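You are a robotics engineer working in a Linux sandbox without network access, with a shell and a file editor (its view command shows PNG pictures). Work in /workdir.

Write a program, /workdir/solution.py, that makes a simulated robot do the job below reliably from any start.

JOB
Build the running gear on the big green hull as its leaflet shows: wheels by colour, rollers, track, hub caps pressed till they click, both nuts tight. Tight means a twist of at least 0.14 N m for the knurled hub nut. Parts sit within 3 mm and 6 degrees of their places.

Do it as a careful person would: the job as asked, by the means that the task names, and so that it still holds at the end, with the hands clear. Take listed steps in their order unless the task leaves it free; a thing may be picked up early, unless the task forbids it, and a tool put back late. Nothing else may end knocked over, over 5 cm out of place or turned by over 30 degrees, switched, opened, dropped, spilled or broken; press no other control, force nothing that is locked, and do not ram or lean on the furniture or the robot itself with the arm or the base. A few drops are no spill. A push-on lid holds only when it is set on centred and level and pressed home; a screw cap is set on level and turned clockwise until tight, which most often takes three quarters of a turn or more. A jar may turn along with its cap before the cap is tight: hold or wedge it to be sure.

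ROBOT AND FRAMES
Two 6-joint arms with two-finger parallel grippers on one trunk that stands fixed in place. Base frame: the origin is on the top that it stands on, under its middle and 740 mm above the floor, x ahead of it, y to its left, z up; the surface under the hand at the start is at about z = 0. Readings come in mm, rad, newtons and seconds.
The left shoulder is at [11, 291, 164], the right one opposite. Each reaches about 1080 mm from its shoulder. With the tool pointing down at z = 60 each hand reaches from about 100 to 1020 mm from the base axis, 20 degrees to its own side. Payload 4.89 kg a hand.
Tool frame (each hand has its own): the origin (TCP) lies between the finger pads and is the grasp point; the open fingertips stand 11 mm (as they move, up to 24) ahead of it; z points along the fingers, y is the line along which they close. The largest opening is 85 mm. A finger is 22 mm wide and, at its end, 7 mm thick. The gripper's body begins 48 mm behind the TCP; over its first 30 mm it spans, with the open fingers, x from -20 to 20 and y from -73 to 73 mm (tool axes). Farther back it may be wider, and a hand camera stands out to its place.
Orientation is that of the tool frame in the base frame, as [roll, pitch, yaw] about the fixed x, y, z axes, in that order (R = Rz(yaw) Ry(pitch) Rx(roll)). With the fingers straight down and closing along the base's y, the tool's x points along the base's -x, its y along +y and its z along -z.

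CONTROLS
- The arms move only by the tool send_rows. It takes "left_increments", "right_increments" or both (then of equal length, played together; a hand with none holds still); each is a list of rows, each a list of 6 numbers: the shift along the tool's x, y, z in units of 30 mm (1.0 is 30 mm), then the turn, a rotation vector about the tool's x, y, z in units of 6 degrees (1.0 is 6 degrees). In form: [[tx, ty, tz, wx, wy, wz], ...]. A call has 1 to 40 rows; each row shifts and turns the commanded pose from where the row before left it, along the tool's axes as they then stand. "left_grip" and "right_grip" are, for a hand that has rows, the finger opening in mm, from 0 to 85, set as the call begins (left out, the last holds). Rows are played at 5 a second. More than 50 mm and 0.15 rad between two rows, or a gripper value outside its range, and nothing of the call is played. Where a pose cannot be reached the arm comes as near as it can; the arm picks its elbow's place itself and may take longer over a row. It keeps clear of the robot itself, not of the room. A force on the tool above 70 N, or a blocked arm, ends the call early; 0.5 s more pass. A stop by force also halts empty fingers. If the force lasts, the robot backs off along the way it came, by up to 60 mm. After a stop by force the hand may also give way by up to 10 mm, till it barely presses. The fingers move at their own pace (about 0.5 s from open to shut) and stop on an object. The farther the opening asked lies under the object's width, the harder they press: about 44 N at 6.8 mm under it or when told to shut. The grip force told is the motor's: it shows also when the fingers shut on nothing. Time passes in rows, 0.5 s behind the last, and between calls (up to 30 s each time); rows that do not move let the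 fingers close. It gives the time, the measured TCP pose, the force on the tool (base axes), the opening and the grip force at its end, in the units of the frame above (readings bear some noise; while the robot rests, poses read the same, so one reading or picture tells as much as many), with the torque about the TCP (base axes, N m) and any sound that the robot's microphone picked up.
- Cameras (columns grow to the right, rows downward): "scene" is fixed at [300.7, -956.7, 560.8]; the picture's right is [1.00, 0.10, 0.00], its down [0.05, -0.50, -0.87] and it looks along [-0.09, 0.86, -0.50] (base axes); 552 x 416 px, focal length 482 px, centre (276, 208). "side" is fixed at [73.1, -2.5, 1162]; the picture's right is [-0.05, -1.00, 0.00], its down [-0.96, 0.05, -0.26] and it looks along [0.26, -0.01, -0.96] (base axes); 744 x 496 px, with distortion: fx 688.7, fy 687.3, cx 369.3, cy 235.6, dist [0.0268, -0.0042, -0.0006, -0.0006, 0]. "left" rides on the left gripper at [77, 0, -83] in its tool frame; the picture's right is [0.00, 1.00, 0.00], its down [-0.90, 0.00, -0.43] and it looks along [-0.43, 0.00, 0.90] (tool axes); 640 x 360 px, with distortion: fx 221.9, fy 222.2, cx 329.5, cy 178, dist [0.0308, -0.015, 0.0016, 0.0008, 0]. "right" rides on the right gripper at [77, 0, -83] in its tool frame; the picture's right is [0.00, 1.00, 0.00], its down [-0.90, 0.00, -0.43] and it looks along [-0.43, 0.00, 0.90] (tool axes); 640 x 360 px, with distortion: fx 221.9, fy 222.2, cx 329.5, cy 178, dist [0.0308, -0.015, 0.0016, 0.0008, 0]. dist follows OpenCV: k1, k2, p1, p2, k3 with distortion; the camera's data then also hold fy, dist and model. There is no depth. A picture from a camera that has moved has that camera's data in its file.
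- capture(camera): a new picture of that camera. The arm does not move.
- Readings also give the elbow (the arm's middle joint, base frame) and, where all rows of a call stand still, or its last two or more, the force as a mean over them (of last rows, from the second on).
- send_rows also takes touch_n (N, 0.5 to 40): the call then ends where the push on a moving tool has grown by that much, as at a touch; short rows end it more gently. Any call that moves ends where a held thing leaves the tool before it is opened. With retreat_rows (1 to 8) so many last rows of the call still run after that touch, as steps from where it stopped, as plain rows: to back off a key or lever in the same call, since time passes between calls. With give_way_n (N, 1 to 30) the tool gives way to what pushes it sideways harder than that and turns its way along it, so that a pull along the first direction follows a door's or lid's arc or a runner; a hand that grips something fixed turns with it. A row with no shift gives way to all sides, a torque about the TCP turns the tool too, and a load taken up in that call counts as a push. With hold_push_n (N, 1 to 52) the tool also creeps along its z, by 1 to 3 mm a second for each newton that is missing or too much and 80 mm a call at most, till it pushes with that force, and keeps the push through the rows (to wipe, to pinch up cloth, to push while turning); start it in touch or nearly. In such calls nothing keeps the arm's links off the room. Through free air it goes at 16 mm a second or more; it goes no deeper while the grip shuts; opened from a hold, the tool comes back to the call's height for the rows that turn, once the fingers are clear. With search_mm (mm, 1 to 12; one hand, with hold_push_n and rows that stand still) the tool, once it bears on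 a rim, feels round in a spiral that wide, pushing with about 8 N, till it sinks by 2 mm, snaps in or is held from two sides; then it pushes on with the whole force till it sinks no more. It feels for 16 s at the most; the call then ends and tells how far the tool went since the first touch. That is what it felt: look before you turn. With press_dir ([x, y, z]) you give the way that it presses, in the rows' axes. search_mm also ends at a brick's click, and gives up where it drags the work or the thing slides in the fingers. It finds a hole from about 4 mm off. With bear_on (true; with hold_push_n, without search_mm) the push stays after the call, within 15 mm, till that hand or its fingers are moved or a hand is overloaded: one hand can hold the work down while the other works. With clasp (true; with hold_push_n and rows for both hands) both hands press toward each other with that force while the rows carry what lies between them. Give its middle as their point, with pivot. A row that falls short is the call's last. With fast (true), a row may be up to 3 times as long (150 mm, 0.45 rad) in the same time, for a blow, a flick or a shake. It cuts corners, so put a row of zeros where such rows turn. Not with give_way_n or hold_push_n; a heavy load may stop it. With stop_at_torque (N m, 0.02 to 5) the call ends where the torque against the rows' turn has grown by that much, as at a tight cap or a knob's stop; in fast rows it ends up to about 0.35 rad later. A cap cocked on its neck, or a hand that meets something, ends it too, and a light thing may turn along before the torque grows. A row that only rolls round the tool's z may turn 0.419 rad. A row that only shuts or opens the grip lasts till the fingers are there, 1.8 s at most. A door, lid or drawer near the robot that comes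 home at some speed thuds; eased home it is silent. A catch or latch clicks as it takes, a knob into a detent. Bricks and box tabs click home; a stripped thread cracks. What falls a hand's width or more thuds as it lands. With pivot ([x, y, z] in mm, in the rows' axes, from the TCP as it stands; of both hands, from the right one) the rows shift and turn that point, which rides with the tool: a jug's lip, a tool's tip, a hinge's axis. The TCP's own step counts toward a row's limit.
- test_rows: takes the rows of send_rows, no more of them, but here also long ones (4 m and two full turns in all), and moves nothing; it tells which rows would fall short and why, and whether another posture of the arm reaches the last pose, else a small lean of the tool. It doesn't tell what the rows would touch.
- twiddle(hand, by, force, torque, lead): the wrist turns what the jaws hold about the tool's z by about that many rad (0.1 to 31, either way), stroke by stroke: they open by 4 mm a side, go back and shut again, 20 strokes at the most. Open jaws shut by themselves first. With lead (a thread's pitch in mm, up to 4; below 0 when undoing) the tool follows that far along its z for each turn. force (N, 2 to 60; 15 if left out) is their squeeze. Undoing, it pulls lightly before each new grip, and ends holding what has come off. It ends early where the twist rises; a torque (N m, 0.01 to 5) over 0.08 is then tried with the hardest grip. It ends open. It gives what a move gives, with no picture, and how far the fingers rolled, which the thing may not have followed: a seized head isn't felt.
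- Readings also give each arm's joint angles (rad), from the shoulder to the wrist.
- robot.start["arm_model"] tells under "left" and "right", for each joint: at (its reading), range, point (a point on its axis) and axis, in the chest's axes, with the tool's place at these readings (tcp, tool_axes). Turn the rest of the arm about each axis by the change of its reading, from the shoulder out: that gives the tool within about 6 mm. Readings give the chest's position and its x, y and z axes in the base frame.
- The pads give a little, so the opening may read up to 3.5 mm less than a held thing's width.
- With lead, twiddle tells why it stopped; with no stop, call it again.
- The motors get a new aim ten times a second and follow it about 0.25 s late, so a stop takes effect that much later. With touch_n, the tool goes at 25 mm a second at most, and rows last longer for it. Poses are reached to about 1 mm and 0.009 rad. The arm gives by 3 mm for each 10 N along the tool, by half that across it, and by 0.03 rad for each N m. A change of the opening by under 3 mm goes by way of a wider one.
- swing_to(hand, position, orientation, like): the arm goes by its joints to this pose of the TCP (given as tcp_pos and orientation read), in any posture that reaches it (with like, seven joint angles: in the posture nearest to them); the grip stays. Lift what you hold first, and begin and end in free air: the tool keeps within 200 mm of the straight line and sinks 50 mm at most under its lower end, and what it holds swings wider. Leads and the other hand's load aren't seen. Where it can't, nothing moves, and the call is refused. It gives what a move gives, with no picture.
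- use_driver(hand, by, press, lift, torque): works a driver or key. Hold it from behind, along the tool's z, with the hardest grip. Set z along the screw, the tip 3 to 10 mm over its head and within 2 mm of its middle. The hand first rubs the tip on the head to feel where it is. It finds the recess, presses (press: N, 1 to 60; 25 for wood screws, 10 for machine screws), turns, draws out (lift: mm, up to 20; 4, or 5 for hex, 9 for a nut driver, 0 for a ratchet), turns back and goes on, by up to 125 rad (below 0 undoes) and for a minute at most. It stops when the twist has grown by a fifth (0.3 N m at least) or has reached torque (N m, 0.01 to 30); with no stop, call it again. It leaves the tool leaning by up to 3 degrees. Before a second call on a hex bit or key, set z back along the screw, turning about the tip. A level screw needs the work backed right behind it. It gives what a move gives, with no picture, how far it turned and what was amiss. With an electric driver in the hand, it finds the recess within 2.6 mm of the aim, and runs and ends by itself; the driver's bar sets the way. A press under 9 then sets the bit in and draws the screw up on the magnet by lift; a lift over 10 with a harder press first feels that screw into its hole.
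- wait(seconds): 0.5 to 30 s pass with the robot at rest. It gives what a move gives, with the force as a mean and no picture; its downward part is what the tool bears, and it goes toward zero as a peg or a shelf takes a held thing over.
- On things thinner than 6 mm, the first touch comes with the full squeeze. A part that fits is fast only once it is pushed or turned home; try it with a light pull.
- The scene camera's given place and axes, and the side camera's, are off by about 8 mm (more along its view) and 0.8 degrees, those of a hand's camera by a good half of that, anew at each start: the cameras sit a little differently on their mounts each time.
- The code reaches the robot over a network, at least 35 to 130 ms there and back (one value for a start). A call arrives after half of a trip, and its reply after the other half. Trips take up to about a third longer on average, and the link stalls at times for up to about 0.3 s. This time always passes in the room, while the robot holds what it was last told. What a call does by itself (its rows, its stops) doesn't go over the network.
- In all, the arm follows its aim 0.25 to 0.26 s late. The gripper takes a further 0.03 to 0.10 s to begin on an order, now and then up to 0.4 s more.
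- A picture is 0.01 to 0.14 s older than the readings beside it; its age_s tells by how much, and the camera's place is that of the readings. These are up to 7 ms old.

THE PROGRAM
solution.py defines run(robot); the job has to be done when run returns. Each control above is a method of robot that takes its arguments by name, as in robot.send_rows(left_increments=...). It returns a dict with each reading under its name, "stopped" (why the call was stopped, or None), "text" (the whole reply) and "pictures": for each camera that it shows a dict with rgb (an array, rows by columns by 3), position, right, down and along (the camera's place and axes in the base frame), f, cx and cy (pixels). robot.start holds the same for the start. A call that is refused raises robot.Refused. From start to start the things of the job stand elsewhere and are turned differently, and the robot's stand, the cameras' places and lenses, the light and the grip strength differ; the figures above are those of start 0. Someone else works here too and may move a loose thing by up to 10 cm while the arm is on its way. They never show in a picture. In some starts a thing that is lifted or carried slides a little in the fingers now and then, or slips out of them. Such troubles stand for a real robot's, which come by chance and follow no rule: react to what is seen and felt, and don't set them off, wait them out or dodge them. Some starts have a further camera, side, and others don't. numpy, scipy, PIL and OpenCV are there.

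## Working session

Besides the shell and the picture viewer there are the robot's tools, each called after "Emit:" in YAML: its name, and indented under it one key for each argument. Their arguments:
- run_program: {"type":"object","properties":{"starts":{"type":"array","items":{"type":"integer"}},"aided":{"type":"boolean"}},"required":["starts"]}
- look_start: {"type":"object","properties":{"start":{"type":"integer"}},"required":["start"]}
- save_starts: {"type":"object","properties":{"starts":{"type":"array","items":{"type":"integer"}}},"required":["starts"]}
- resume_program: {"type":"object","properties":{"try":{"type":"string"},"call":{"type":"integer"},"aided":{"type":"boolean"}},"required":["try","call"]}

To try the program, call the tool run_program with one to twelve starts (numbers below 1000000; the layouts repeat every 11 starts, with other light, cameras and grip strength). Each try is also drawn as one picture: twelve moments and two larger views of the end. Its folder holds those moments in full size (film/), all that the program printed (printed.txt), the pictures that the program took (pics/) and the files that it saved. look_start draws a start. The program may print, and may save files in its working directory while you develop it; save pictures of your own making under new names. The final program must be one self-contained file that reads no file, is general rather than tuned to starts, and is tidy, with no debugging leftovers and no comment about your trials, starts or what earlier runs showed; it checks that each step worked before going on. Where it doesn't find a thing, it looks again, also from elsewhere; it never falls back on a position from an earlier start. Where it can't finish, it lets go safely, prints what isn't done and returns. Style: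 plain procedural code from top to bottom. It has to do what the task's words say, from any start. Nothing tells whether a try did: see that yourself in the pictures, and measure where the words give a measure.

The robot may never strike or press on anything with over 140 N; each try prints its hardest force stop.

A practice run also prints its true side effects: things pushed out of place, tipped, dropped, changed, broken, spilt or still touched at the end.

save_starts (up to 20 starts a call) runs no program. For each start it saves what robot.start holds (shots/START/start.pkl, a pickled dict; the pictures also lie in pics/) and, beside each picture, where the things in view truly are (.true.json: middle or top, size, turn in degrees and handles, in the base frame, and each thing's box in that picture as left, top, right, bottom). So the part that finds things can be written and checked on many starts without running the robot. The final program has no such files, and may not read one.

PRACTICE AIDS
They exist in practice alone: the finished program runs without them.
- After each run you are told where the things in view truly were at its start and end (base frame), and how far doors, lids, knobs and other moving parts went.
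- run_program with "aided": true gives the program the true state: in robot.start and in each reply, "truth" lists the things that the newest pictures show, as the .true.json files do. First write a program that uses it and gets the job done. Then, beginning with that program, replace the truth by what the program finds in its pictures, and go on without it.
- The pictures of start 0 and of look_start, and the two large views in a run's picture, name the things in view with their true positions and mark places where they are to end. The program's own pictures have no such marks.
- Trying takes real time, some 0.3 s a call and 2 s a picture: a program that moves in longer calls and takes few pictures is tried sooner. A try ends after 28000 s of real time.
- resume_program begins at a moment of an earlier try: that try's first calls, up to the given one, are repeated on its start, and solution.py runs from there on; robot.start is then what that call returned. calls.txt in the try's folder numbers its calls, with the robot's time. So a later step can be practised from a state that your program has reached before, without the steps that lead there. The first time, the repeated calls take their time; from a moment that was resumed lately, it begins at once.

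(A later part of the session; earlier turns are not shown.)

```bash
cd /workdir && ls dev runs && wc -l dev/p*.py dev/x_dev.py && cat dev/p1_head.py dev/p2_geo.py
```

```text
dev:
ba0.py
ba1.py
ba2.py
base.py
build.sh
e1.py
e2.py
e3.py
e4.py
ed.py
find0.py
geo.py
lg.py
mounts.pkl
off.py
p1_head.py
p2_geo.py
p3_vis.py
p4_move.py
p5_job.py
t1.py
t10.py
t11.py
t12.py
t13.py
t14.py
t15.py
t16.py
t17.py
t18.py
t19.py
t2.py
t20.py
t21.py
t22.py
t3.py
t4.py
t5.py
t6.py
t7.py
t8.py
t9.py
truth.py
vis.py
x_dev.py
xp.py
z.py

runs:
002_start1
003_start0
004_start0
005_start0
005_start1
005_start10
005_start2
005_start3
005_start4
005_start5
005_start6
005_start7
005_start8
005_start9
006_start0
007_start0
008_start0
009_start0
010_start3
   81 dev/p1_head.py
  227 dev/p2_geo.py
  444 dev/p3_vis.py
  154 dev/p4_move.py
  481 dev/p5_job.py
   67 dev/x_dev.py
 1454 total
"""Builds the running gear on the big green hull in the order of its leaflet.

Lengths are in mm and angles in degrees.  A pose is [x, y, z, yaw, pitch, roll] of the TCP in the base frame, with
all angles zero when the fingers point down.  The hull's frame lies on the table under the middle of its row of road
axles, with y toward the idler.
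"""
import cv2
import numpy as np
from scipy.optimize import least_squares
from scipy.spatial.transform import Rotation

# The kit.  Each shape is a stack of cylinders: (radius, bottom, top).
SHAPES = {'wheel': [(20.3, 0, 1.2), (17.2, 1.2, 17.5)], 'roller': [(8, 0, 19)], 'cap': [(8, 0, 10.5)],
          'nut': [(12, 0, 10)]}
# The rims that a camera sees of each shape: (radius, height, side); side 1 is the far half, -1 the near one, 0 both.
RIMS = {'wheel': [(20.3, .4, 0), (15.9, 18.5, 1), (3.3, 20, 0)], 'roller': [(8, 0, -1), (7.3, 19, 1), (5.5, 20, 0)],
        'cap': [(8, 0, -1), (8, 9.8, 1)], 'nut': [(11.9, 0, -1), (11.8, 9.8, 1), (3.6, 10, 0)],
        'axle': [(9.2, 148.5, -1), (9.1, 152, 1), (2.2, 179.7, 0)], 'pin': [(5, 148.5, -1), (5, 152, 1), (2.2, 165, 0)]}
SHAPE_OF = {'dark wheel': 'wheel', 'green wheel': 'wheel', 'tan wheel': 'wheel', 'idler': 'wheel',
            'drive wheel': 'wheel', 'roller': 'roller', 'cap': 'cap', 'nut': 'nut', 'track': 'track'}
WIDTH = {'wheel': 34.4, 'roller': 16, 'cap': 16, 'nut': 24, 'track': 66}
FINGERTIP_HEIGHT = {'wheel': 6, 'roller': 6, 'cap': 2.5, 'nut': 2.5, 'track': 5}
ROAD_AXLES = [(0, 51.2 * k) for k in (2.5, 1.5, .5, -.5, -1.5, -2.5)]
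END_AXLES = [(22, 173.5), (22, -173.5)]
ROLLER_PINS = [(31, 102), (31, 0), (31, -102)]
TRACK_MIDDLE = (11, 0)
TRACK_INSIDE, TRACK_OUTSIDE, TRACK_HEIGHT = 18.7, 20.5, 16.7
HULL_OUTLINE = np.array([[48.9, 185.8], [24, 187], [0, 177], [-5, 158], [-5, -150], [3, -172], [23, -187],
                         [48.9, -189.7]])
HULL_TOP, COLLAR_TOP, WHEEL_TOP, AXLE_TOP, PIN_TOP = 147, 152, 172, 180, 165

# The leaflet's steps: (part, place on the hull, height of the part's foot when it is home).
STEPS = ([(kind, axle, COLLAR_TOP) for kind, axle in zip(['dark wheel', 'green wheel', 'tan wheel'] * 2, ROAD_AXLES)]
         + [('idler', END_AXLES[0], COLLAR_TOP), ('drive wheel', END_AXLES[1], COLLAR_TOP)]
         + [('roller', pin, COLLAR_TOP) for pin in ROLLER_PINS]
         + [('track', TRACK_MIDDLE, COLLAR_TOP + 1.5)]
         + [('cap', axle, WHEEL_TOP + .3) for axle in ROAD_AXLES]
         + [('nut', axle, WHEEL_TOP + .3) for axle in END_AXLES])

# Solid blocks round the hull, in its frame: x, y and z ranges, and the backward lean (x per z).
HULL_BLOCKS = np.array([[-8, 49, -190, 187, 0, 150, 0], [-38, 80, -212, 212, 0, 7, 0], [-33, 49, -204, 204, 0, 30, 0],
                        [49, 62, -140, 140, 0, 65, 0]], float)
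BENCH_BLOCKS = np.array([
    [151, 362, -225, 225, 108, 122, 0], [155, 362, 198, 211, 0, 110, 0], [155, 362, -211, -198, 0, 110, 0],
    [83, 362, -211, 211, 120, 392, .58], [148, 362, 467, 900, 0, 310, .58], [-43, 110, 488, 900, 0, 8, 0],
    [-35, 102, 500, 880, 0, 75, 0], [-145, -90, 410, 900, 0, 45, 0], [-95, 362, -1400, -550, 0, 175, 0],
    [362, 900, -1400, 1400, 0, 2000, 0], [-900, 900, 1035, 1400, 0, 2000, 0]], float)
TABLE = np.array([[-430, -415], [358, 1035]], float)

# The robot.
ARM_FOOT = {'right': np.array([60., -420]), 'left': np.array([60., 420])}
OTHER = {'right': 'left', 'left': 'right'}
CAMERA_POST = np.array([[-90, 70, -45, 45, 0, 110, 0], [-250, 30, -25, 25, 0, 1200, 0]], float)
DOWN = np.diag([-1., 1, -1])
CAMERA_PLACE = np.array([77., 0, -83])
CAMERA_AXES = Rotation.from_matrix([[0, -.9028, -.43], [1, 0, 0], [0, -.43, .9028]]).as_matrix()
STILL = [[0.] * 6]

# Where the camera looks from, counted from the hull.
CALIBRATION_POSES = [(30, 60, 270, -75, 0, 0), (40, 0, 280, -35, -10, 0), (40, 0, 270, 0, 0, 25), (70, 0, 330, 0, -25, 0),
                     (40, 0, 270, 0, 0, -25), (40, 0, 280, 35, -10, 0), (30, -60, 270, 75, 0, 0),
                     (60, -135, 220, 0, 10, 0), (60, 0, 220, 0, 10, 0), (60, 135, 220, 0, 10, 0)]
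TABLE_POSES = [(30, 250, 330, 0, -20, 0), (30, 320, 300, 0, 10, 0), (-100, 300, 300, 0, 10, 0), (-60, 0, 300, 0, 20, 0),
               (60, -300, 300, 0, 10, 0), (100, -280, 300, 0, -10, 0)]
MORE_TABLE_POSES = [(110, -120, 260, 90, 0, 0), (110, 120, 260, -90, 0, 0), (-150, -150, 220, 60, 20, 0),
                    (-150, 150, 220, 0, 20, 0), (100, 350, 220, 60, -10, 0), (150, -320, 220, 0, -10, 0)]

# Ways to grip, the easiest first: hand, pitches, rolls, opening beyond the part's width, room that is enough.
GRASP_STYLES = [('right', [0], [0], 18, 8), ('right', range(-20, 31, 10), [0], 14, 7), ('left', [0], [0], 18, 8),
                ('right', range(-45, 56, 5), [0], 10, 6), ('left', range(-40, 51, 10), [0], 10, 6),
                ('right', range(-30, 41, 10), [-30, -20, -10, 10, 20, 30], 10, 4),
                ('left', range(-30, 41, 10), [-30, -20, -10, 10, 20, 30], 10, 4)]
HOVER = 60
RELEASE = 8
NUT_YAW = 130


class Trouble(Exception):
    """A step did not go as it should."""


# ---------------------------------------------------------------- geometry

def unit(v):
    return v / np.maximum(np.linalg.norm(v, axis=-1, keepdims=True), 1e-9)


def wrap(degrees):
    return (degrees + 180) % 360 - 180


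def turn(axis, degrees):
    return Rotation.from_euler(axis, degrees, degrees=True).as_matrix()


def tool_axes(poses):
    return turn('ZYX', np.asarray(poses, float)[..., 3:6]) @ DOWN


def to_base(frame, points):
    """Points given in a frame (x, y, yaw) on the table, in the base frame."""
    points = np.array(points, float)
    points[..., :2] = points[..., :2] @ turn('z', frame[2])[:2, :2].T + frame[:2]
    return points


def to_frame(frame, points):
    points = np.array(points, float)
    points[..., :2] = (points[..., :2] - frame[:2]) @ turn('z', frame[2])[:2, :2]
    return points


def track_line(radius, spacing):
    """Points and directions along the track at this distance from the axles, about the track's middle."""
    corners = np.array([END_AXLES[1], END_AXLES[0], ROAD_AXLES[0], ROAD_AXLES[-1]]) - TRACK_MIDDLE
    angles = np.radians(np.arange(-1e-3, 360, 1.))
    normals = np.c_[np.cos(angles), np.sin(angles)]
    loop = corners[(normals @ corners.T).argmax(1)] + radius * normals
    length = np.r_[0, np.cumsum(np.linalg.norm(np.diff(loop, axis=0), axis=1))]
    at = np.arange(0, length[-1], spacing)
    points, ahead = (np.c_[np.interp(s, length, loop[:, 0]), np.interp(s, length, loop[:, 1]), 0 * s]
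                     for s in (at, at + .2))
    return points, unit(ahead - points)


def posts_of(thing):
    """A thing as upright cylinders: x, y, radius, bottom, top."""
    shape, (x, y, z) = SHAPE_OF[thing['kind']], thing['at']
    if shape == 'track':
        points = to_base(np.array([x, y, thing['yaw']]), track_line(TRACK_OUTSIDE, 5)[0])
        return [[px, py, 2, z, z + TRACK_HEIGHT] for px, py, _ in points]
    return [[x, y, radius, z + low, z + high] for radius, low, high in SHAPES[shape]]


def hull_posts(job):
    """The hull's pins and collars and what is fitted on them."""
    posts = []
    for places, collar, top in ((ROAD_AXLES + END_AXLES, 9, AXLE_TOP), (ROLLER_PINS, 5, PIN_TOP)):
        for x, y in to_base(job['hull'], places):
            posts += [[x, y, 2.5, COLLAR_TOP, top - .5], [x, y, collar, HULL_TOP, COLLAR_TOP]]
    for step in job['fitted']:
        posts += posts_of(at_home(job, step))
    return posts


def at_home(job, step):
    kind, place, height = step
    return dict(kind=kind, at=to_base(job['hull'], [*place, height]), yaw=job['hull'][2])


def block_distance(blocks, points):
    """Signed distance of points to the nearest of the blocks."""
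    x, y, z = (points[..., k, None] for k in range(3))
    x = x - blocks[:, 6] * z
    dx = np.maximum(blocks[:, 0] - x, x - blocks[:, 1]) / np.hypot(1, blocks[:, 6])
    dy = np.maximum(blocks[:, 2] - y, y - blocks[:, 3])
    dz = np.maximum(blocks[:, 4] - z, z - blocks[:, 5])
    outside = np.sqrt(np.maximum(dx, 0) ** 2 + np.maximum(dy, 0) ** 2 + np.maximum(dz, 0) ** 2)
    return (outside + np.minimum(np.maximum(np.maximum(dx, dy), dz), 0)).min(-1)


def furniture_distance(job, points):
    distance = block_distance(CAMERA_POST, points)
    if job['hull'] is not None:
        distance = np.minimum(distance, block_distance(HULL_BLOCKS, to_frame(job['hull'], points)))
        distance = np.minimum(distance, block_distance(BENCH_BLOCKS, to_frame(job['bench'], points)))
    return distance


def post_distance(posts, points):
    across = np.hypot(points[..., 0, None] - posts[:, 0], points[..., 1, None] - posts[:, 1]) - posts[:, 2]
    along = np.maximum(posts[:, 3] - points[..., 2, None], points[..., 2, None] - posts[:, 4])
    return (np.hypot(np.maximum(across, 0), np.maximum(along, 0)) + np.minimum(np.maximum(across, along), 0)).min(-1)


# ---------------------------------------------------------------- the robot's body

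def fingertip(gap):
    """How far the fingertips stand ahead of the TCP at this opening."""
    return np.sqrt(57.5 ** 2 - (gap / 2 - 5.5) ** 2) - 33


def gripper_balls(gap):
    """The gripper and its camera as balls in the tool frame: x, y, z, radius."""
    tip, half = fingertip(gap), gap / 2
    finger = [[x, half + 3.5, tip - back, 3.5] for x in (-8, 0, 8) for back in (3.5, 18, 33)]
    finger += [[x, half + 9.5, tip - back, 4] for x in (-5, 5) for back in (9, 20, 32)]
    for x in (-9, 9):
        finger += list(np.linspace([x, half + 25, tip - 50, 8], [x, 62, -60 - .3 * gap, 8], 4))
        finger += list(np.linspace([x * 1.2, half + 8, tip - 44, 8], [x * 1.2, 13, -78, 8], 3))
    body = [[28 * np.cos(a), 28 * np.sin(a), -110, 10] for a in np.radians(np.arange(0, 360, 45))]
    body += [[0, 0, z, 39] for z in (-135, -165, -195)] + [[0, 0, -68, 19], [48, 0, -117, 8], [63, 0, -110, 8]]
    body += [[81 + x, y, -99 + z, 8] for x, z in ((9, -3), (3, 9), (-9, 3), (-3, -9)) for y in (-6, 6)]
    body += [[-46, y, z, 11] for y in (-9, 9) for z in (-92, -112)]
    return np.vstack([finger, np.array(finger) * [1, -1, 1, 1], body])


def arm_balls(hand, poses):
    """For each pose: the balls of forearm and wrist, those of foot and upper arm, and the reserve of reach."""
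    mirror = np.array([1, 1 if hand == 'right' else -1, 1])
    axes, up = tool_axes(poses) * mirror[:, None], np.array([0, 0, 1.])
    foot, along = np.r_[ARM_FOOT['right'], 0], axes[:, :, 2]
    wrist3 = poses[:, :3] * mirror - 242 * along
    out = wrist3 - foot
    radius = np.hypot(out[:, 0], out[:, 1])
    pan = np.arctan2(out[:, 1], out[:, 0]) - np.arcsin(134 / np.maximum(radius, 134))
    ahead, side = np.c_[np.cos(pan), np.sin(pan), 0 * pan], np.c_[-np.sin(pan), np.cos(pan), 0 * pan]
    link = unit(np.cross(along, side))
    wrist2 = wrist3 - 100 * link
    wrist1, root = wrist2 - 127 * side, foot + 164 * up
    far, high = ((wrist1 - root) * ahead).sum(1), wrist1[:, 2] - 164
    span = np.hypot(far, high)
    lift = np.arctan2(high, far) + np.arccos(np.clip((425 ** 2 - 392 ** 2 + span ** 2) / (850 * span), -1, 1))
    upper = 425 * (np.cos(lift)[:, None] * ahead + np.sin(lift)[:, None] * up)
    shoulder, elbow = root + 138 * side, root + upper + 7 * side
    nominal = np.degrees(pan) - poses[:, 3] * mirror[1]
    spin = np.degrees(np.arctan2((axes[:, :, 0] * np.cross(link, along)).sum(1), -(axes[:, :, 0] * link).sum(1)))
    spin = nominal + wrap(spin - nominal)
    reserve = np.min([radius - 170, 800 - span, span - 150, 170 - abs(spin), 120 - abs(np.degrees(pan)),
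                      72 - np.degrees(np.arcsin(abs((along * side).sum(1))))], axis=0)

    def chain(*rods):
        balls = [np.c_[(a + (b - a) * s) * mirror, np.full(len(poses), r)]
                 for a, b, r, count in rods for s in np.linspace(0, 1, count)]
        return np.stack(balls, 1)

    outer = chain((wrist3 - 28 * along, wrist3, 46, 2), (wrist2 - 28 * link, wrist3 - 40 * link, 46, 3),
                  (wrist1 - 32 * side, wrist2 - 45 * side, 51, 3), (wrist1, elbow, 45, 9))
    inner = chain((foot + 0 * side, foot + 50 * up + 0 * side, 72, 2), (root + 0 * side, shoulder + 15 * side, 64, 4),
                  (shoulder, shoulder + upper, 50, 9), (elbow, shoulder + upper + 15 * side, 62, 3))
    return outer, inner, reserve


def within_reach(points, others, reach):
    """Which points lie this near the box round the others."""
    low, high = others.min(0, initial=np.inf) - reach, others.max(0, initial=-np.inf) + reach
    return ((points > low) & (points < high)).all(-1)


def ball_distance(balls, others):
    """For each pose, the least distance between two sets of balls."""
    a, b = balls[..., :3], others[..., :3]
    square = (a * a).sum(2)[:, :, None] + (b * b).sum(2)[:, None] - 2 * a @ b.transpose(0, 2, 1)
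    return (np.sqrt(abs(square)) - balls[:, :, None, 3] - others[:, None, :, 3]).min((1, 2))


def placed(poses, balls):
    centres = poses[:, None, :3] + np.einsum('kij,nj->kni', tool_axes(poses), balls[:, :3])
    return np.concatenate([centres, np.broadcast_to(balls[:, 3:], centres.shape[:2] + (1,))], 2)


def read_pose(reading, hand):
    """The measured pose, its yaw counted on through the wrist's turn."""
    axes = turn('xyz', np.degrees(reading[hand + '_orientation']))
    yaw, pitch, roll = Rotation.from_matrix(axes @ DOWN).as_euler('ZYX', degrees=True)
    joints = np.degrees(reading[hand + '_joint angles'])
    by_joints = (joints[0] - joints[-1]) * (1 if hand == 'right' else -1)
    return np.r_[reading[hand + '_tcp_pos'], by_joints + wrap(yaw - by_joints), pitch, roll]


def rest_pose(job, hand):
    """Where an arm waits, turned away from the work."""
    if hand == 'right':
        return np.array([330, -720, 420, 0, 0, 0.])
    wall = job['bench'][1] + TABLE[1, 1] if job['hull'] is not None else 520
    return np.array([400, min(wall - 280, 640), 420, 0, 0, 0.])


def load_balls(held):
    """A held thing as balls in the tool frame."""
    posts = np.array(posts_of(dict(kind=held['kind'], at=np.zeros(3), yaw=0)))
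    posts = posts[::4] + [0, 0, 7, 0, 0] if held['kind'] == 'track' else posts[-1:]
    centres = np.c_[posts[:, :2], np.maximum(posts[:, 2], posts[:, 4] / 2)]
    return np.c_[(centres - held['pose'][:3]) @ tool_axes(held['pose']), posts[:, 2]]


def clearance(job, hand, poses, gap, skip=None, held=None):
    """The least room round the arm and what it holds at each pose; below zero where it collides or cannot reach."""
    poses = np.atleast_2d(np.array(poses, float))
    outer, inner, reserve = arm_balls(hand, poses)
    room = np.where(reserve > 0, 99., reserve - 99)
    poses, outer, inner = poses[reserve > 0], outer[reserve > 0], inner[reserve > 0]
    if not len(poses):
        return room
    gripper = placed(poses, gripper_balls(gap))
    bulk = np.concatenate([gripper[:, gripper[0, :, 3] >= 8], outer], 1)
    least = (bulk[..., 2] - bulk[..., 3]).min(1)
    if held:
        gripper = np.concatenate([gripper, placed(poses, load_balls(held))], 1)
    moving = np.concatenate([gripper, outer], 1)
    least = np.minimum(least, (furniture_distance(job, moving[..., :3]) - moving[..., 3]).min(1))
    least = np.minimum(least, ball_distance(moving[:, :-12], inner) - 10)
    other = read_pose(job['now'], OTHER[hand]) if hand == job['hand'] else rest_pose(job, OTHER[hand])
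    other = np.concatenate([placed(other[None], gripper_balls(85)), *arm_balls(OTHER[hand], other[None])[:2]], 1)
    least = np.minimum(least, ball_distance(moving, other) - 20)
    loose = [post for thing in job['loose'] if thing is not skip for post in posts_of(thing)]
    for posts in (loose, hull_posts(job) if job['hull'] is not None else []):
        posts = np.reshape(posts, (-1, 5))
        low = gripper[..., 2] - gripper[..., 3] < posts[:, 4].max(initial=-99) + 30
        posts = posts[within_reach(posts[:, :2], gripper[low][:, :2], 70)]
        if len(posts):
            apart = np.full(low.shape, 99.)
            apart[low] = post_distance(posts, gripper[low][:, :3]) - gripper[low][:, 3]
            least = np.minimum(least, apart.min(1))
    room[reserve > 0] = np.minimum(least, 99)
    return room
```

```bash
cd /workdir && cat dev/p3_vis.py
```

```text
# ---------------------------------------------------------------- cameras

def mounted(view, mount):
    """The view with its camera set on the tool; mount corrects the camera's turn (mrad) and place."""
    axes, fingers = tool_axes(view['pose']), gripper_balls(view['gap'])
    return dict(view, mount=mount, place=view['pose'][:3] + axes @ (CAMERA_PLACE + mount[3:]),
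                axes=axes @ CAMERA_AXES @ Rotation.from_rotvec(mount[:3] / 1000).as_matrix(),
                robot=np.vstack([placed(view['pose'][None], fingers[fingers[:, 0] < 20])[0], *view['arms']]))


def make_view(picture, reading, hand, mount):
    lens = np.array([[picture['f'], 0, picture['cx'] - .5], [0, picture.get('fy', picture['f']), picture['cy'] - .5],
                     [0, 0, 1]])
    pose, other = read_pose(reading, hand), read_pose(reading, OTHER[hand])
    arms = [arm_balls(hand, pose[None])[1][0], *(balls[0] for balls in arm_balls(OTHER[hand], other[None])[:2])]
    return mounted(dict(rgb=picture['rgb'], soft=cv2.GaussianBlur(np.sqrt(np.float32(picture['rgb'])), (0, 0), .6),
                        lens=lens, dist=np.array(picture.get('dist', np.zeros(5)), float), pose=pose, arms=arms,
                        gap=min(reading[hand + '_finger_gap'], 85)), mount)


def project(view, points):
    seen = (np.asarray(points, float) - view['place']) @ view['axes']
    depth = np.maximum(seen[..., 2], 1e-6)
    x, y = seen[..., 0] / depth, seen[..., 1] / depth
    r = np.minimum(x * x + y * y, 3.5)
    k1, k2, p1, p2 = view['dist'][:4]
    stretch = 1 + k1 * r + k2 * r * r
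    bent = np.stack([x * stretch + 2 * p1 * x * y + p2 * (r + 2 * x * x),
                     y * stretch + p1 * (r + 2 * y * y) + 2 * p2 * x * y], -1)
    bent[r >= 3.5] = -9
    return bent * np.diag(view['lens'])[:2] + view['lens'][:2, 2]


def in_picture(view, pixels, border):
    return ((pixels > border) & (pixels < np.array(view['rgb'].shape[1::-1]) - 1 - border)).all(-1)


def sight_lines(view, pixels):
    flat = cv2.undistortPointsIter(np.float64(pixels).reshape(-1, 1, 2), view['lens'], view['dist'], None, None,
                                   (3, 30, 1e-8)).reshape(-1, 2)
    return np.c_[flat, np.ones(len(flat))]


def sample(image, pixels):
    pixels = np.float32(pixels)
    return cv2.remap(image, pixels[..., 0], pixels[..., 1], cv2.INTER_LINEAR)


def behind_blocks(blocks, eye, points, margin):
    hidden = np.zeros(len(points), bool)
    for block in blocks:
        shear = np.array([[1, 0, 0], [0, 1, 0], [-block[6], 0, 1]])
        start, ray = eye @ shear, (points - eye) @ shear + 1e-9
        a, b = (block[0:6:2] - margin - start) / ray, (block[1:6:2] + margin - start) / ray
        hidden |= np.maximum(np.minimum(a, b).max(1), 0) < np.minimum(np.maximum(a, b).min(1), 1)
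    return hidden


def behind_balls(balls, eye, points, margin):
    rays, centres = np.float32(unit(points - eye)), balls[:, :3] - eye
    far = np.linalg.norm(centres, axis=1)
    cones = np.sqrt(np.maximum(far ** 2 - (balls[:, 3] + margin) ** 2, 1)) / far
    return ((rays @ np.float32(unit(centres)).T > np.float32(cones))
            & (far < np.linalg.norm(points - eye, axis=1)[:, None])).any(1)


def behind_posts(posts, eye, points, margin):
    posts, ray = np.reshape(posts, (-1, 5)), (points - eye)[:, None] + 1e-9
    a, b = (posts[:, 3] - margin - eye[2]) / ray[..., 2], (posts[:, 4] + margin - eye[2]) / ray[..., 2]
    first, last = np.minimum(a, b), np.minimum(np.maximum(a, b), 1)
    axis = posts[:, :2] - eye[:2]
    nearest = np.clip((axis * ray[..., :2]).sum(2) / (ray[..., :2] ** 2).sum(2), first, last)
    apart = np.linalg.norm(nearest[..., None] * ray[..., :2] - axis, axis=2)
    return ((first < last) & (apart < posts[:, 2] + margin)).any(1)


def behind_furniture(job, eye, points, margin):
    hidden = behind_blocks(CAMERA_POST, eye, points, margin)
    for frame, blocks in ((job['hull'], HULL_BLOCKS), (job['bench'], BENCH_BLOCKS)):
        hidden |= behind_blocks(blocks, to_frame(frame, eye), to_frame(frame, points), margin)
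    return hidden


def calibrate(views):
    """The camera's mount that best agrees with the features matched between views; None if they are too few."""
    sift, features = cv2.SIFT_create(1500, contrastThreshold=.012, enable_precise_upscale=True), []
    for view in views:
        keys, marks = sift.detectAndCompute(cv2.cvtColor(view['rgb'], cv2.COLOR_RGB2GRAY), None)
        lines = sight_lines(view, [key.pt for key in keys])
        free = ~behind_balls(view['robot'], view['place'], view['place'] + 300 * lines @ view['axes'].T, 8)
        features.append((lines[free], np.sqrt(marks[free] / marks[free].sum(1, keepdims=True))))
    pairs = []
    for a in range(len(views)):
        for b in range(a):
            if np.linalg.norm(views[a]['place'] - views[b]['place']) > 60:
                alike = features[a][1] @ features[b][1].T
                mate = alike.argmax(1)
                second, first = (1.000001 - np.partition(alike, -2, axis=1)[:, -2:]).T
                for i in np.nonzero((alike.argmax(0)[mate] == np.arange(len(mate))) & (first < .64 * second))[0]:
                    pairs.append([a, b, *features[a][0][i], *features[b][0][mate[i]]])

    def off_line(mount, pairs):
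        places = poses[:, :3] + tool_axes(poses) @ (CAMERA_PLACE + mount[3:])
        axes = tool_axes(poses) @ CAMERA_AXES @ Rotation.from_rotvec(mount[:3] / 1000).as_matrix()
        a, b = pairs[:, :2].T.astype(int)
        u, w = np.einsum('nij,nj->ni', axes[a], pairs[:, 2:5]), np.einsum('nij,nj->ni', axes[b], pairs[:, 5:8])
        base = places[b] - places[a]
        slopes = np.c_[np.einsum('nji,nj->ni', axes[a], np.cross(w, base))[:, :2],
                       np.einsum('nji,nj->ni', axes[b], np.cross(base, u))[:, :2]]
        return views[0]['lens'][0, 0] * (base * np.cross(u, w)).sum(1) / np.linalg.norm(slopes, axis=1)

    mount, pairs, poses = np.zeros(6), np.array(pairs), np.array([view['pose'] for view in views])
    for scale in (4, 1.5, .6, .3):
        pairs = pairs[abs(off_line(mount, pairs)) < 5 * scale] if len(pairs) else pairs
        if len(pairs) < 200:
            return None
        mount = least_squares(off_line, mount, args=(pairs,), loss='cauchy', f_scale=scale).x
    return mount


# ---------------------------------------------------------------- fitting outlines to pictures

def circle_edge(centre, radius, angles):
    c, s = np.cos(angles), np.sin(angles)
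    return np.c_[centre + radius * np.c_[c, s, 0 * c], -s, c, 0 * c]


def straight_edge(a, b, count):
    a, b = np.array(a, float), np.array(b, float)
    return np.c_[a + (b - a) * ((np.arange(count) + .5) / count)[:, None], np.tile(unit(b - a), (count, 1))]


def round_edges(shape, at, eye):
    """Points and directions along the rims and flanks that an upright round thing shows from the eye."""
    away = at[:2] - eye[:2]
    heading, far, edges = np.arctan2(away[1], away[0]), np.linalg.norm(away), []
    for radius, height, side in RIMS[shape]:
        angles = np.linspace(0, 2 * np.pi, int(8 + 3 * radius), endpoint=False)
        shown = side * (radius + far * np.cos(angles)) >= 0
        edges.append(circle_edge(at + [0, 0, height], radius, heading + angles[shown]))
    if shape in SHAPES and far > 40:
        radius, low, high = SHAPES[shape][-1]
        for angle in heading + np.array([1, -1]) * np.arccos(-radius / far):
            foot = at + radius * np.array([np.cos(angle), np.sin(angle), 0])
            edges.append(straight_edge(foot + [0, 0, low + 1], foot + [0, 0, high - 2], int(high / 2.5)))
    return np.vstack(edges)


def find_edges(view, edges, reach):
    """Looks across each expected edge: where the picture's edge lies, its normal and how much to trust it."""
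    pixels = project(view, edges[:, :3])
    along = unit(project(view, edges[:, :3] + .1 * edges[:, 3:]) - pixels)
    normal, steps = along[:, ::-1] * [-1, 1], np.arange(-reach - 1, reach + 1.01, .25)
    grid = pixels[:, None] + steps[:, None] * normal[:, None]
    profile = sum(sample(view['soft'], grid + k * along[:, None]) for k in (-1, 0, 1)) / 3
    slope, steps = np.linalg.norm(profile[:, 4:] - profile[:, :-4], axis=2), steps[2:-2]
    peak = (slope[:, 1:-1] >= slope[:, :-2]) & (slope[:, 1:-1] >= slope[:, 2:])
    best, rows = (slope[:, 1:-1] * peak / (1 + (steps[1:-1] / reach) ** 2)).argmax(1) + 1, np.arange(len(edges))
    around = np.clip(best[:, None] + np.arange(-4, 5), 0, len(steps) - 1)
    weight = np.maximum(slope[rows[:, None], around] - .6 * slope[rows, best, None], 1e-9)
    shift = (weight * steps[around]).sum(1) / weight.sum(1)
    return pixels + shift[:, None] * normal, normal, np.minimum(slope[rows, best] / .8, 1) * peak[rows, best - 1]


def in_sight(view, edges):
    keep = in_picture(view, project(view, edges[:, :3]), 6)
    return edges[keep & ~behind_balls(view['robot'], view['place'], edges[:, :3], 2)]


def fit_outline(sights, move, spread, reaches):
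    """Fits the shift that move(shift, points) applies to the edges of sights, [(view, edges)].

    spread is how large each number of the shift may be expected to be.  Returns the shift and the share of the
    edges that were met in the pictures.
    """
    sights, shift = [(view, edges) for view, edges in sights if len(edges) > 5], np.zeros(len(spread))
    if not sights:
        return shift, 0

    def look(edges, view, reach):
        points = move(shift, edges[:, :3])
        return find_edges(view, np.c_[points, move(shift, edges[:, :3] + edges[:, 3:]) - points], reach)

    def misses(trial):
        return np.concatenate([((project(view, move(trial, edges[:, :3])) - pixels) * normal).sum(1)
                               for (view, edges), (pixels, normal, _) in zip(sights, found)])

    def cost(trial):
        miss = misses(trial) / (.15 * reach + .15)
        return np.r_[np.sqrt(trust) * miss / (1 + miss * miss) ** .35, trial / np.array(spread)]

    for reach in reaches:
        found = [look(edges, view, reach) for view, edges in sights]
        trust = np.concatenate([f[2] for f in found])
        shift = least_squares(lambda x: cost(x - 1), shift + 1, method='lm', max_nfev=60).x - 1
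    return shift, np.mean((abs(misses(shift)) < .8) & (trust > .3))


def slide_about(pivot):
    """A move for fit_outline: along x and y, and about the upright through the pivot."""
    def move(shift, points):
        return to_base(np.r_[pivot[:2] + shift[:2], shift[2]], points - [*pivot[:2], 0])
    return move


# ---------------------------------------------------------------- finding the hull

def spot_hull(view):
    """The hull's frame, roughly, from the green top of its side, and how well it matches."""
    step = 3.
    xs, ys = np.arange(200, 650, step), np.arange(-950, 500, step)
    grid = np.dstack([*np.meshgrid(xs, ys, indexing='ij'), np.full((len(xs), len(ys)), HULL_TOP)])
    light = np.log(cv2.GaussianBlur(view['rgb'], (0, 0), .8).astype(np.float32) + 8)
    green = light[..., 1] - (light[..., 0] + light[..., 2]) / 2
    green = sample(np.clip((green - np.median(green)) / .08, 0, 1), project(view, grid))
    best = (-1, None)
    for yaw in np.arange(-20, 21, 1.):
        inside = np.zeros((81, 161), np.uint8)
        outline = to_base(np.array([0, 0, yaw]), HULL_OUTLINE) / step + [40, 80]
        cv2.fillPoly(inside, [np.int32(np.round(outline[:, ::-1] * 16))], 1, shift=4)
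        rim = cv2.dilate(inside, np.ones((11, 11))) - inside
        match = cv2.filter2D(green, -1, np.float32(inside / inside.sum() - rim / rim.sum()), borderType=0)
        i, j = np.unravel_index(match.argmax(), match.shape)
        if match[i, j] > best[0]:
            best = (match[i, j], np.array([xs[i], ys[j], yaw]))
    return best[1], best[0]


def hull_edges(job, view):
    """The edges of the hull and of the round parts on it that this view should show."""
    eye = view['place']
    corners = to_base(job['hull'], np.c_[HULL_OUTLINE, np.full(len(HULL_OUTLINE), HULL_TOP)])
    edges = [straight_edge(corners[0], corners[-1], 80), straight_edge(corners[0], corners[1], 8),
             straight_edge(corners[-2], corners[-1], 8)]
    for shape, places in (('axle', ROAD_AXLES + END_AXLES), ('pin', ROLLER_PINS)):
        edges += [round_edges(shape, to_base(job['hull'], [*place, 0]), eye) for place in places]
    edges += [thing_edges(at_home(job, step), view) for step in job['fitted'] if step[0] != 'track']
    edges = in_sight(view, np.vstack(edges))
    return edges[~behind_posts(hull_posts(job), eye, edges[:, :3], -.5)]


def fit_hull(job, views, reaches):
    """The hull's frame as these views show it, and the share of its edges that they confirm."""
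    sights = [(view, hull_edges(job, view)) for view in views]
    shift, share = fit_outline(sights, slide_about(job['hull']), [2, 2, .5], reaches)
    return job['hull'] + shift, share


# ---------------------------------------------------------------- finding loose parts

def table_plan(job, view):
    """The view drawn down onto the table: its tint against the bare table, how unlike it that is, what is in sight."""
    eye = view['place']
    step = max(.7, eye[2] / 280)
    low, high = job['bench'][:2] + TABLE[0], job['bench'][:2] + TABLE[1]
    low, high = np.maximum(low + 3, eye[:2] - 1.3 * eye[2] - 40), np.minimum(high - 3, eye[:2] + 1.3 * eye[2] + 40)
    xs, ys = (low[k] + step * np.arange(max(3, int((high[k] - low[k]) / step / 3)) * 3) for k in (0, 1))
    grid = np.dstack([*np.meshgrid(xs, ys, indexing='ij'), np.zeros((len(xs), len(ys)))])
    pixels = project(view, grid)
    light = np.log(sample(view['rgb'], pixels).astype(np.float32) + 4)
    coarse = grid[1::3, 1::3].reshape(-1, 3)
    free = in_picture(view, pixels[1::3, 1::3], 3).ravel()
    free[free] = ~(behind_furniture(job, eye, coarse[free], 2) | behind_balls(view['robot'], eye, coarse[free], 2)
                   | behind_blocks(np.array([[-23, 46, -197, 197, 140, 186, 0]]), to_frame(job['hull'], eye),
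                                   to_frame(job['hull'], coarse[free]), 0))
    free = free.reshape(len(xs) // 3, len(ys) // 3)
    bare = light[1::3, 1::3]
    blueness = bare[..., 2] - bare[..., 0]
    plain = free & (blueness > .08) & (blueness < .55) & (bare[..., 1] > np.log(45))
    if plain.sum() < 50:
        return None
    usual = np.median(bare[plain], 0)
    plain &= abs(blueness - usual[2] + usual[0]) < .12
    for width in (40, 20):
        weight = cv2.GaussianBlur(np.float32(plain), (0, 0), width / step / 3)[..., None]
        local = (cv2.GaussianBlur(bare * plain[..., None], (0, 0), width / step / 3) + .01 * usual) / (weight + .01)
        plain &= (bare - local).mean(2) > -.35
    tint = light - cv2.resize(np.float32(local), None, fx=3, fy=3)
    hue = np.hypot(tint[..., 2] - tint[..., 0], 1.5 * tint[..., 1] - .75 * (tint[..., 0] + tint[..., 2]))
    odd = np.clip(np.maximum((hue - .06) / .2, (-tint.mean(2) - .3) / .4), 0, 1)
    free = np.kron(free, np.ones((3, 3), bool))
    return dict(view=view, origin=low, step=step, tint=tint, odd=np.float32(odd * free), free=np.float32(free))


def plan_cells(plan, points):
    """The cells (column, row) of the plan at which these points appear."""
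    eye = plan['view']['place']
    below = eye[:2] + (points[..., :2] - eye[:2]) * (eye[2] / (eye[2] - points[..., 2:]))
    return ((below - plan['origin']) / plan['step'])[..., ::-1]


def match_shape(plan, shape, spot):
    """Slides the silhouette of an upright part round a spot: the best match and the place of its foot."""
    angles, size = np.radians(np.arange(0, 360, 15)), int(62 / plan['step'])
    middle = np.r_[spot, SHAPES[shape][-1][2] / 2]
    centre = plan_cells(plan, middle)
    rims = np.vstack([circle_edge([*spot, z], r, angles)[:, :3] for r, low, high in SHAPES[shape] for z in (low, high)])
    outline = plan_cells(plan, rims) - centre
    half = int(abs(outline).max() + 5 / plan['step'])
    inside = np.zeros((2 * half + 1,) * 2, np.uint8)
    cv2.fillConvexPoly(inside, cv2.convexHull(np.int32(np.round((outline + half) * 16))), 1, shift=4)
    depth, apart = (cv2.distanceTransform(m, cv2.DIST_L2, 3) * plan['step'] for m in (inside, 1 - inside))
    inner, rim = np.float32((depth > 1.2) * (1 + 3 * (depth < 5))), np.float32((apart > 1.2) & (apart < 5))
    size = 2 * (half + int(10 / plan['step'])) + 1
    odd, free = (cv2.getRectSubPix(plan[key], (size, size), tuple(map(float, centre))) for key in ('odd', 'free'))
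    odd_in, free_in, odd_rim, free_rim = (cv2.matchTemplate(image, mask / mask.sum(), cv2.TM_CCORR)
                                          for mask in (inner, rim) for image in (odd, free))
    match = odd_in / np.maximum(free_in, .75) - odd_rim / np.maximum(free_rim, .1) - np.maximum(.6 - free_rim, 0)
    match = cv2.GaussianBlur(match, (0, 0), .8)
    i, j = np.unravel_index(match.argmax(), match.shape)
    eye = plan['view']['place']
    return match[i, j], np.r_[spot + (np.array([i, j]) - len(match) // 2) * plan['step'] * (1 - middle[2] / eye[2]), 0]


def name_by_colour(shape, tint):
    """The kind of part that has this shape and this tint against the table, or None."""
    shade, warmth, green = tint.mean(), tint[0] - tint[2], tint[1] - (tint[0] + tint[2]) / 2
    if shape == 'wheel':
        if warmth < -.12:
            return 'idler'
        if green > .12 and warmth < 1.1:
            return 'green wheel'
        if warmth > .95 and green < -.15:
            return 'drive wheel'
        if warmth > .5 and shade > -.5:
            return 'tan wheel'
        return 'dark wheel' if warmth < .5 and shade < -.45 else None
    if shape == 'nut':
        return 'nut' if warmth > .9 and green > 0 else None
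    if shape == 'cap':
        return 'cap' if .15 < warmth < .7 and shade > -.15 else None
    return 'roller' if warmth < .5 and shade < -.15 else None


def top_tint(plan, shape, at):
    radius, _, top = SHAPES[shape][-1]
    face = np.vstack([circle_edge(at + [0, 0, top], radius * k, np.radians(np.arange(0, 360, 20)))[:, :3]
                      for k in (.55, .7, .8)])
    cells = plan_cells(plan, face)[None]
    return np.median(sample(plan['tint'], cells)[0], 0)


def see_parts(plan):
    """The round parts that stand on the table in this plan."""
    depth = cv2.distanceTransform(np.uint8(cv2.medianBlur(plan['odd'], 5) > .5), cv2.DIST_L2, 5) * plan['step']
    width = 2 * int(8 / plan['step']) + 1
    peaks = np.argwhere((depth >= cv2.dilate(depth, np.ones((width, width)))) & (depth > 3.5) & (depth < 34))
    eye, tried, parts = plan['view']['place'], [], []
    for i, j in peaks[np.argsort(-depth[tuple(peaks.T)])]:
        below = plan['origin'] + plan['step'] * np.array([i, j])
        if any(np.linalg.norm(below - other) < 10 for other in tried):
            continue
        tried.append(below)
        for shape in SHAPES:
            if .4 < depth[i, j] / SHAPES[shape][0][0] < 1.7:
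                match, at = match_shape(plan, shape, below + (eye[:2] - below) * SHAPES[shape][-1][2] / 2 / eye[2])
                kind = name_by_colour(shape, top_tint(plan, shape, at)) if match > .55 else None
                if kind:
                    parts.append(dict(kind=kind, at=at, match=match, range=np.linalg.norm(at - eye)))
    kept = []
    for part in sorted(parts, key=lambda part: -part['match']):
        if not any(overlap(part, other) for other in kept):
            kept.append(part)
    return kept


def overlap(a, b):
    reach = sum(WIDTH[SHAPE_OF[thing['kind']]] for thing in (a, b)) / 2
    return np.linalg.norm(a['at'][:2] - b['at'][:2]) < .8 * reach


def see_track(plan):
    """The track, if this plan shows most of it."""
    scale, eye = 2.5 / plan['step'], plan['view']['place']
    dark = plan['odd'] * (plan['tint'].mean(2) < -.45)
    dark = cv2.dilate(np.float32(dark), np.ones((2, 2)))
    dark = cv2.resize(dark, None, fx=1 / scale, fy=1 / scale, interpolation=cv2.INTER_AREA)
    grow, best = eye[2] / (eye[2] - TRACK_HEIGHT / 2), (0, None, None)
    lines = [(track_line(radius, 4)[0][:, :2], weight) for radius, weight in ((20.5, 1), (7, -.5), (34, -.5))]
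    for yaw in np.arange(-90, 90, 1.5):
        stencil = np.zeros((181, 181), np.float32)
        for line, weight in lines:
            cells = np.int32(np.round(to_base(np.array([0, 0, yaw]), line) * grow / 2.5 + 90))
            np.add.at(stencil, tuple(cells.T), weight / len(cells))
        for flip in (0, 180):
            match = cv2.filter2D(dark, -1, stencil[::-1, ::-1].copy() if flip else stencil, borderType=0)
            i, j = np.unravel_index(match.argmax(), match.shape)
            if match[i, j] > best[0]:
                best = (match[i, j], plan['origin'] + (np.array([i, j]) + .5) * 2.5 - plan['step'] / 2, yaw + flip)
    match, below, yaw = best
    if match < .45:
        return None
    at = np.r_[eye[:2] + (below - eye[:2]) / grow, 0]
    return dict(kind='track', at=at, yaw=yaw, match=match, range=np.linalg.norm(at - eye))


def track_edges(thing, view):
    """Of each stretch of the track, the foot of the side that faces the camera and the top of the other side."""
    frame, edges = np.r_[thing['at'][:2], thing['yaw']], []
    for radius, outward in ((TRACK_OUTSIDE, 1), (TRACK_INSIDE, -1)):
        points, along = track_line(radius, 4)
        normal = outward * along[:, [1, 0, 2]] * [1, -1, 0]
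        facing = ((to_frame(frame, view['place']) - points) * normal).sum(1) > 0
        points[:, 2] = thing['at'][2] + np.where(facing, 0, TRACK_HEIGHT)
        edges.append(np.c_[to_base(frame, points), to_base(frame * [0, 0, 1], along)])
    return np.vstack(edges)


def thing_edges(thing, view):
    if thing['kind'] == 'track':
        return in_sight(view, track_edges(thing, view))
    edges = in_sight(view, round_edges(SHAPE_OF[thing['kind']], thing['at'], view['place']))
    if thing['kind'] == 'drive wheel':
        edges = edges[edges[:, 2] > thing['at'][2] + 1]
    return edges[~behind_posts(posts_of(thing)[-1], view['place'], edges[:, :3], -.5)]


def measure(job, thing, views, reaches=(3, 1.5, 1.5)):
    """The thing at the place that its edges show, and the share of the edges that were met."""
    sights = []
    for view in views:
        edges = thing_edges(thing, view)
        sights.append((view, edges[~behind_furniture(job, view['place'], edges[:, :3], 1)]))
    is_track = thing['kind'] == 'track'
    shift, share = fit_outline(sights, slide_about(thing['at']), [3, 3, 1 if is_track else .01], reaches)
    moved = dict(thing, at=thing['at'] + [*shift[:2], 0])
    return dict(moved, yaw=thing['yaw'] + shift[2]) if is_track else moved, share




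def fit_held(held, view, spread, reaches):
    """The tool's pose in the held thing's frame as the view shows it, and the share of the edges that were met."""
    pose = held['pose']
    view = mounted(dict(view, pose=pose, arms=[]), view['mount'])

    def move(shift, points):
        return (points - pose[:3] - shift[:3]) @ tool_axes(pose + shift) @ tool_axes(pose).T + pose[:3]

    edges = thing_edges(dict(kind=held['kind'], at=np.zeros(3), yaw=0), view)
    shift, share = fit_outline([(view, edges)], move, spread, reaches)
    return pose + shift, share
```

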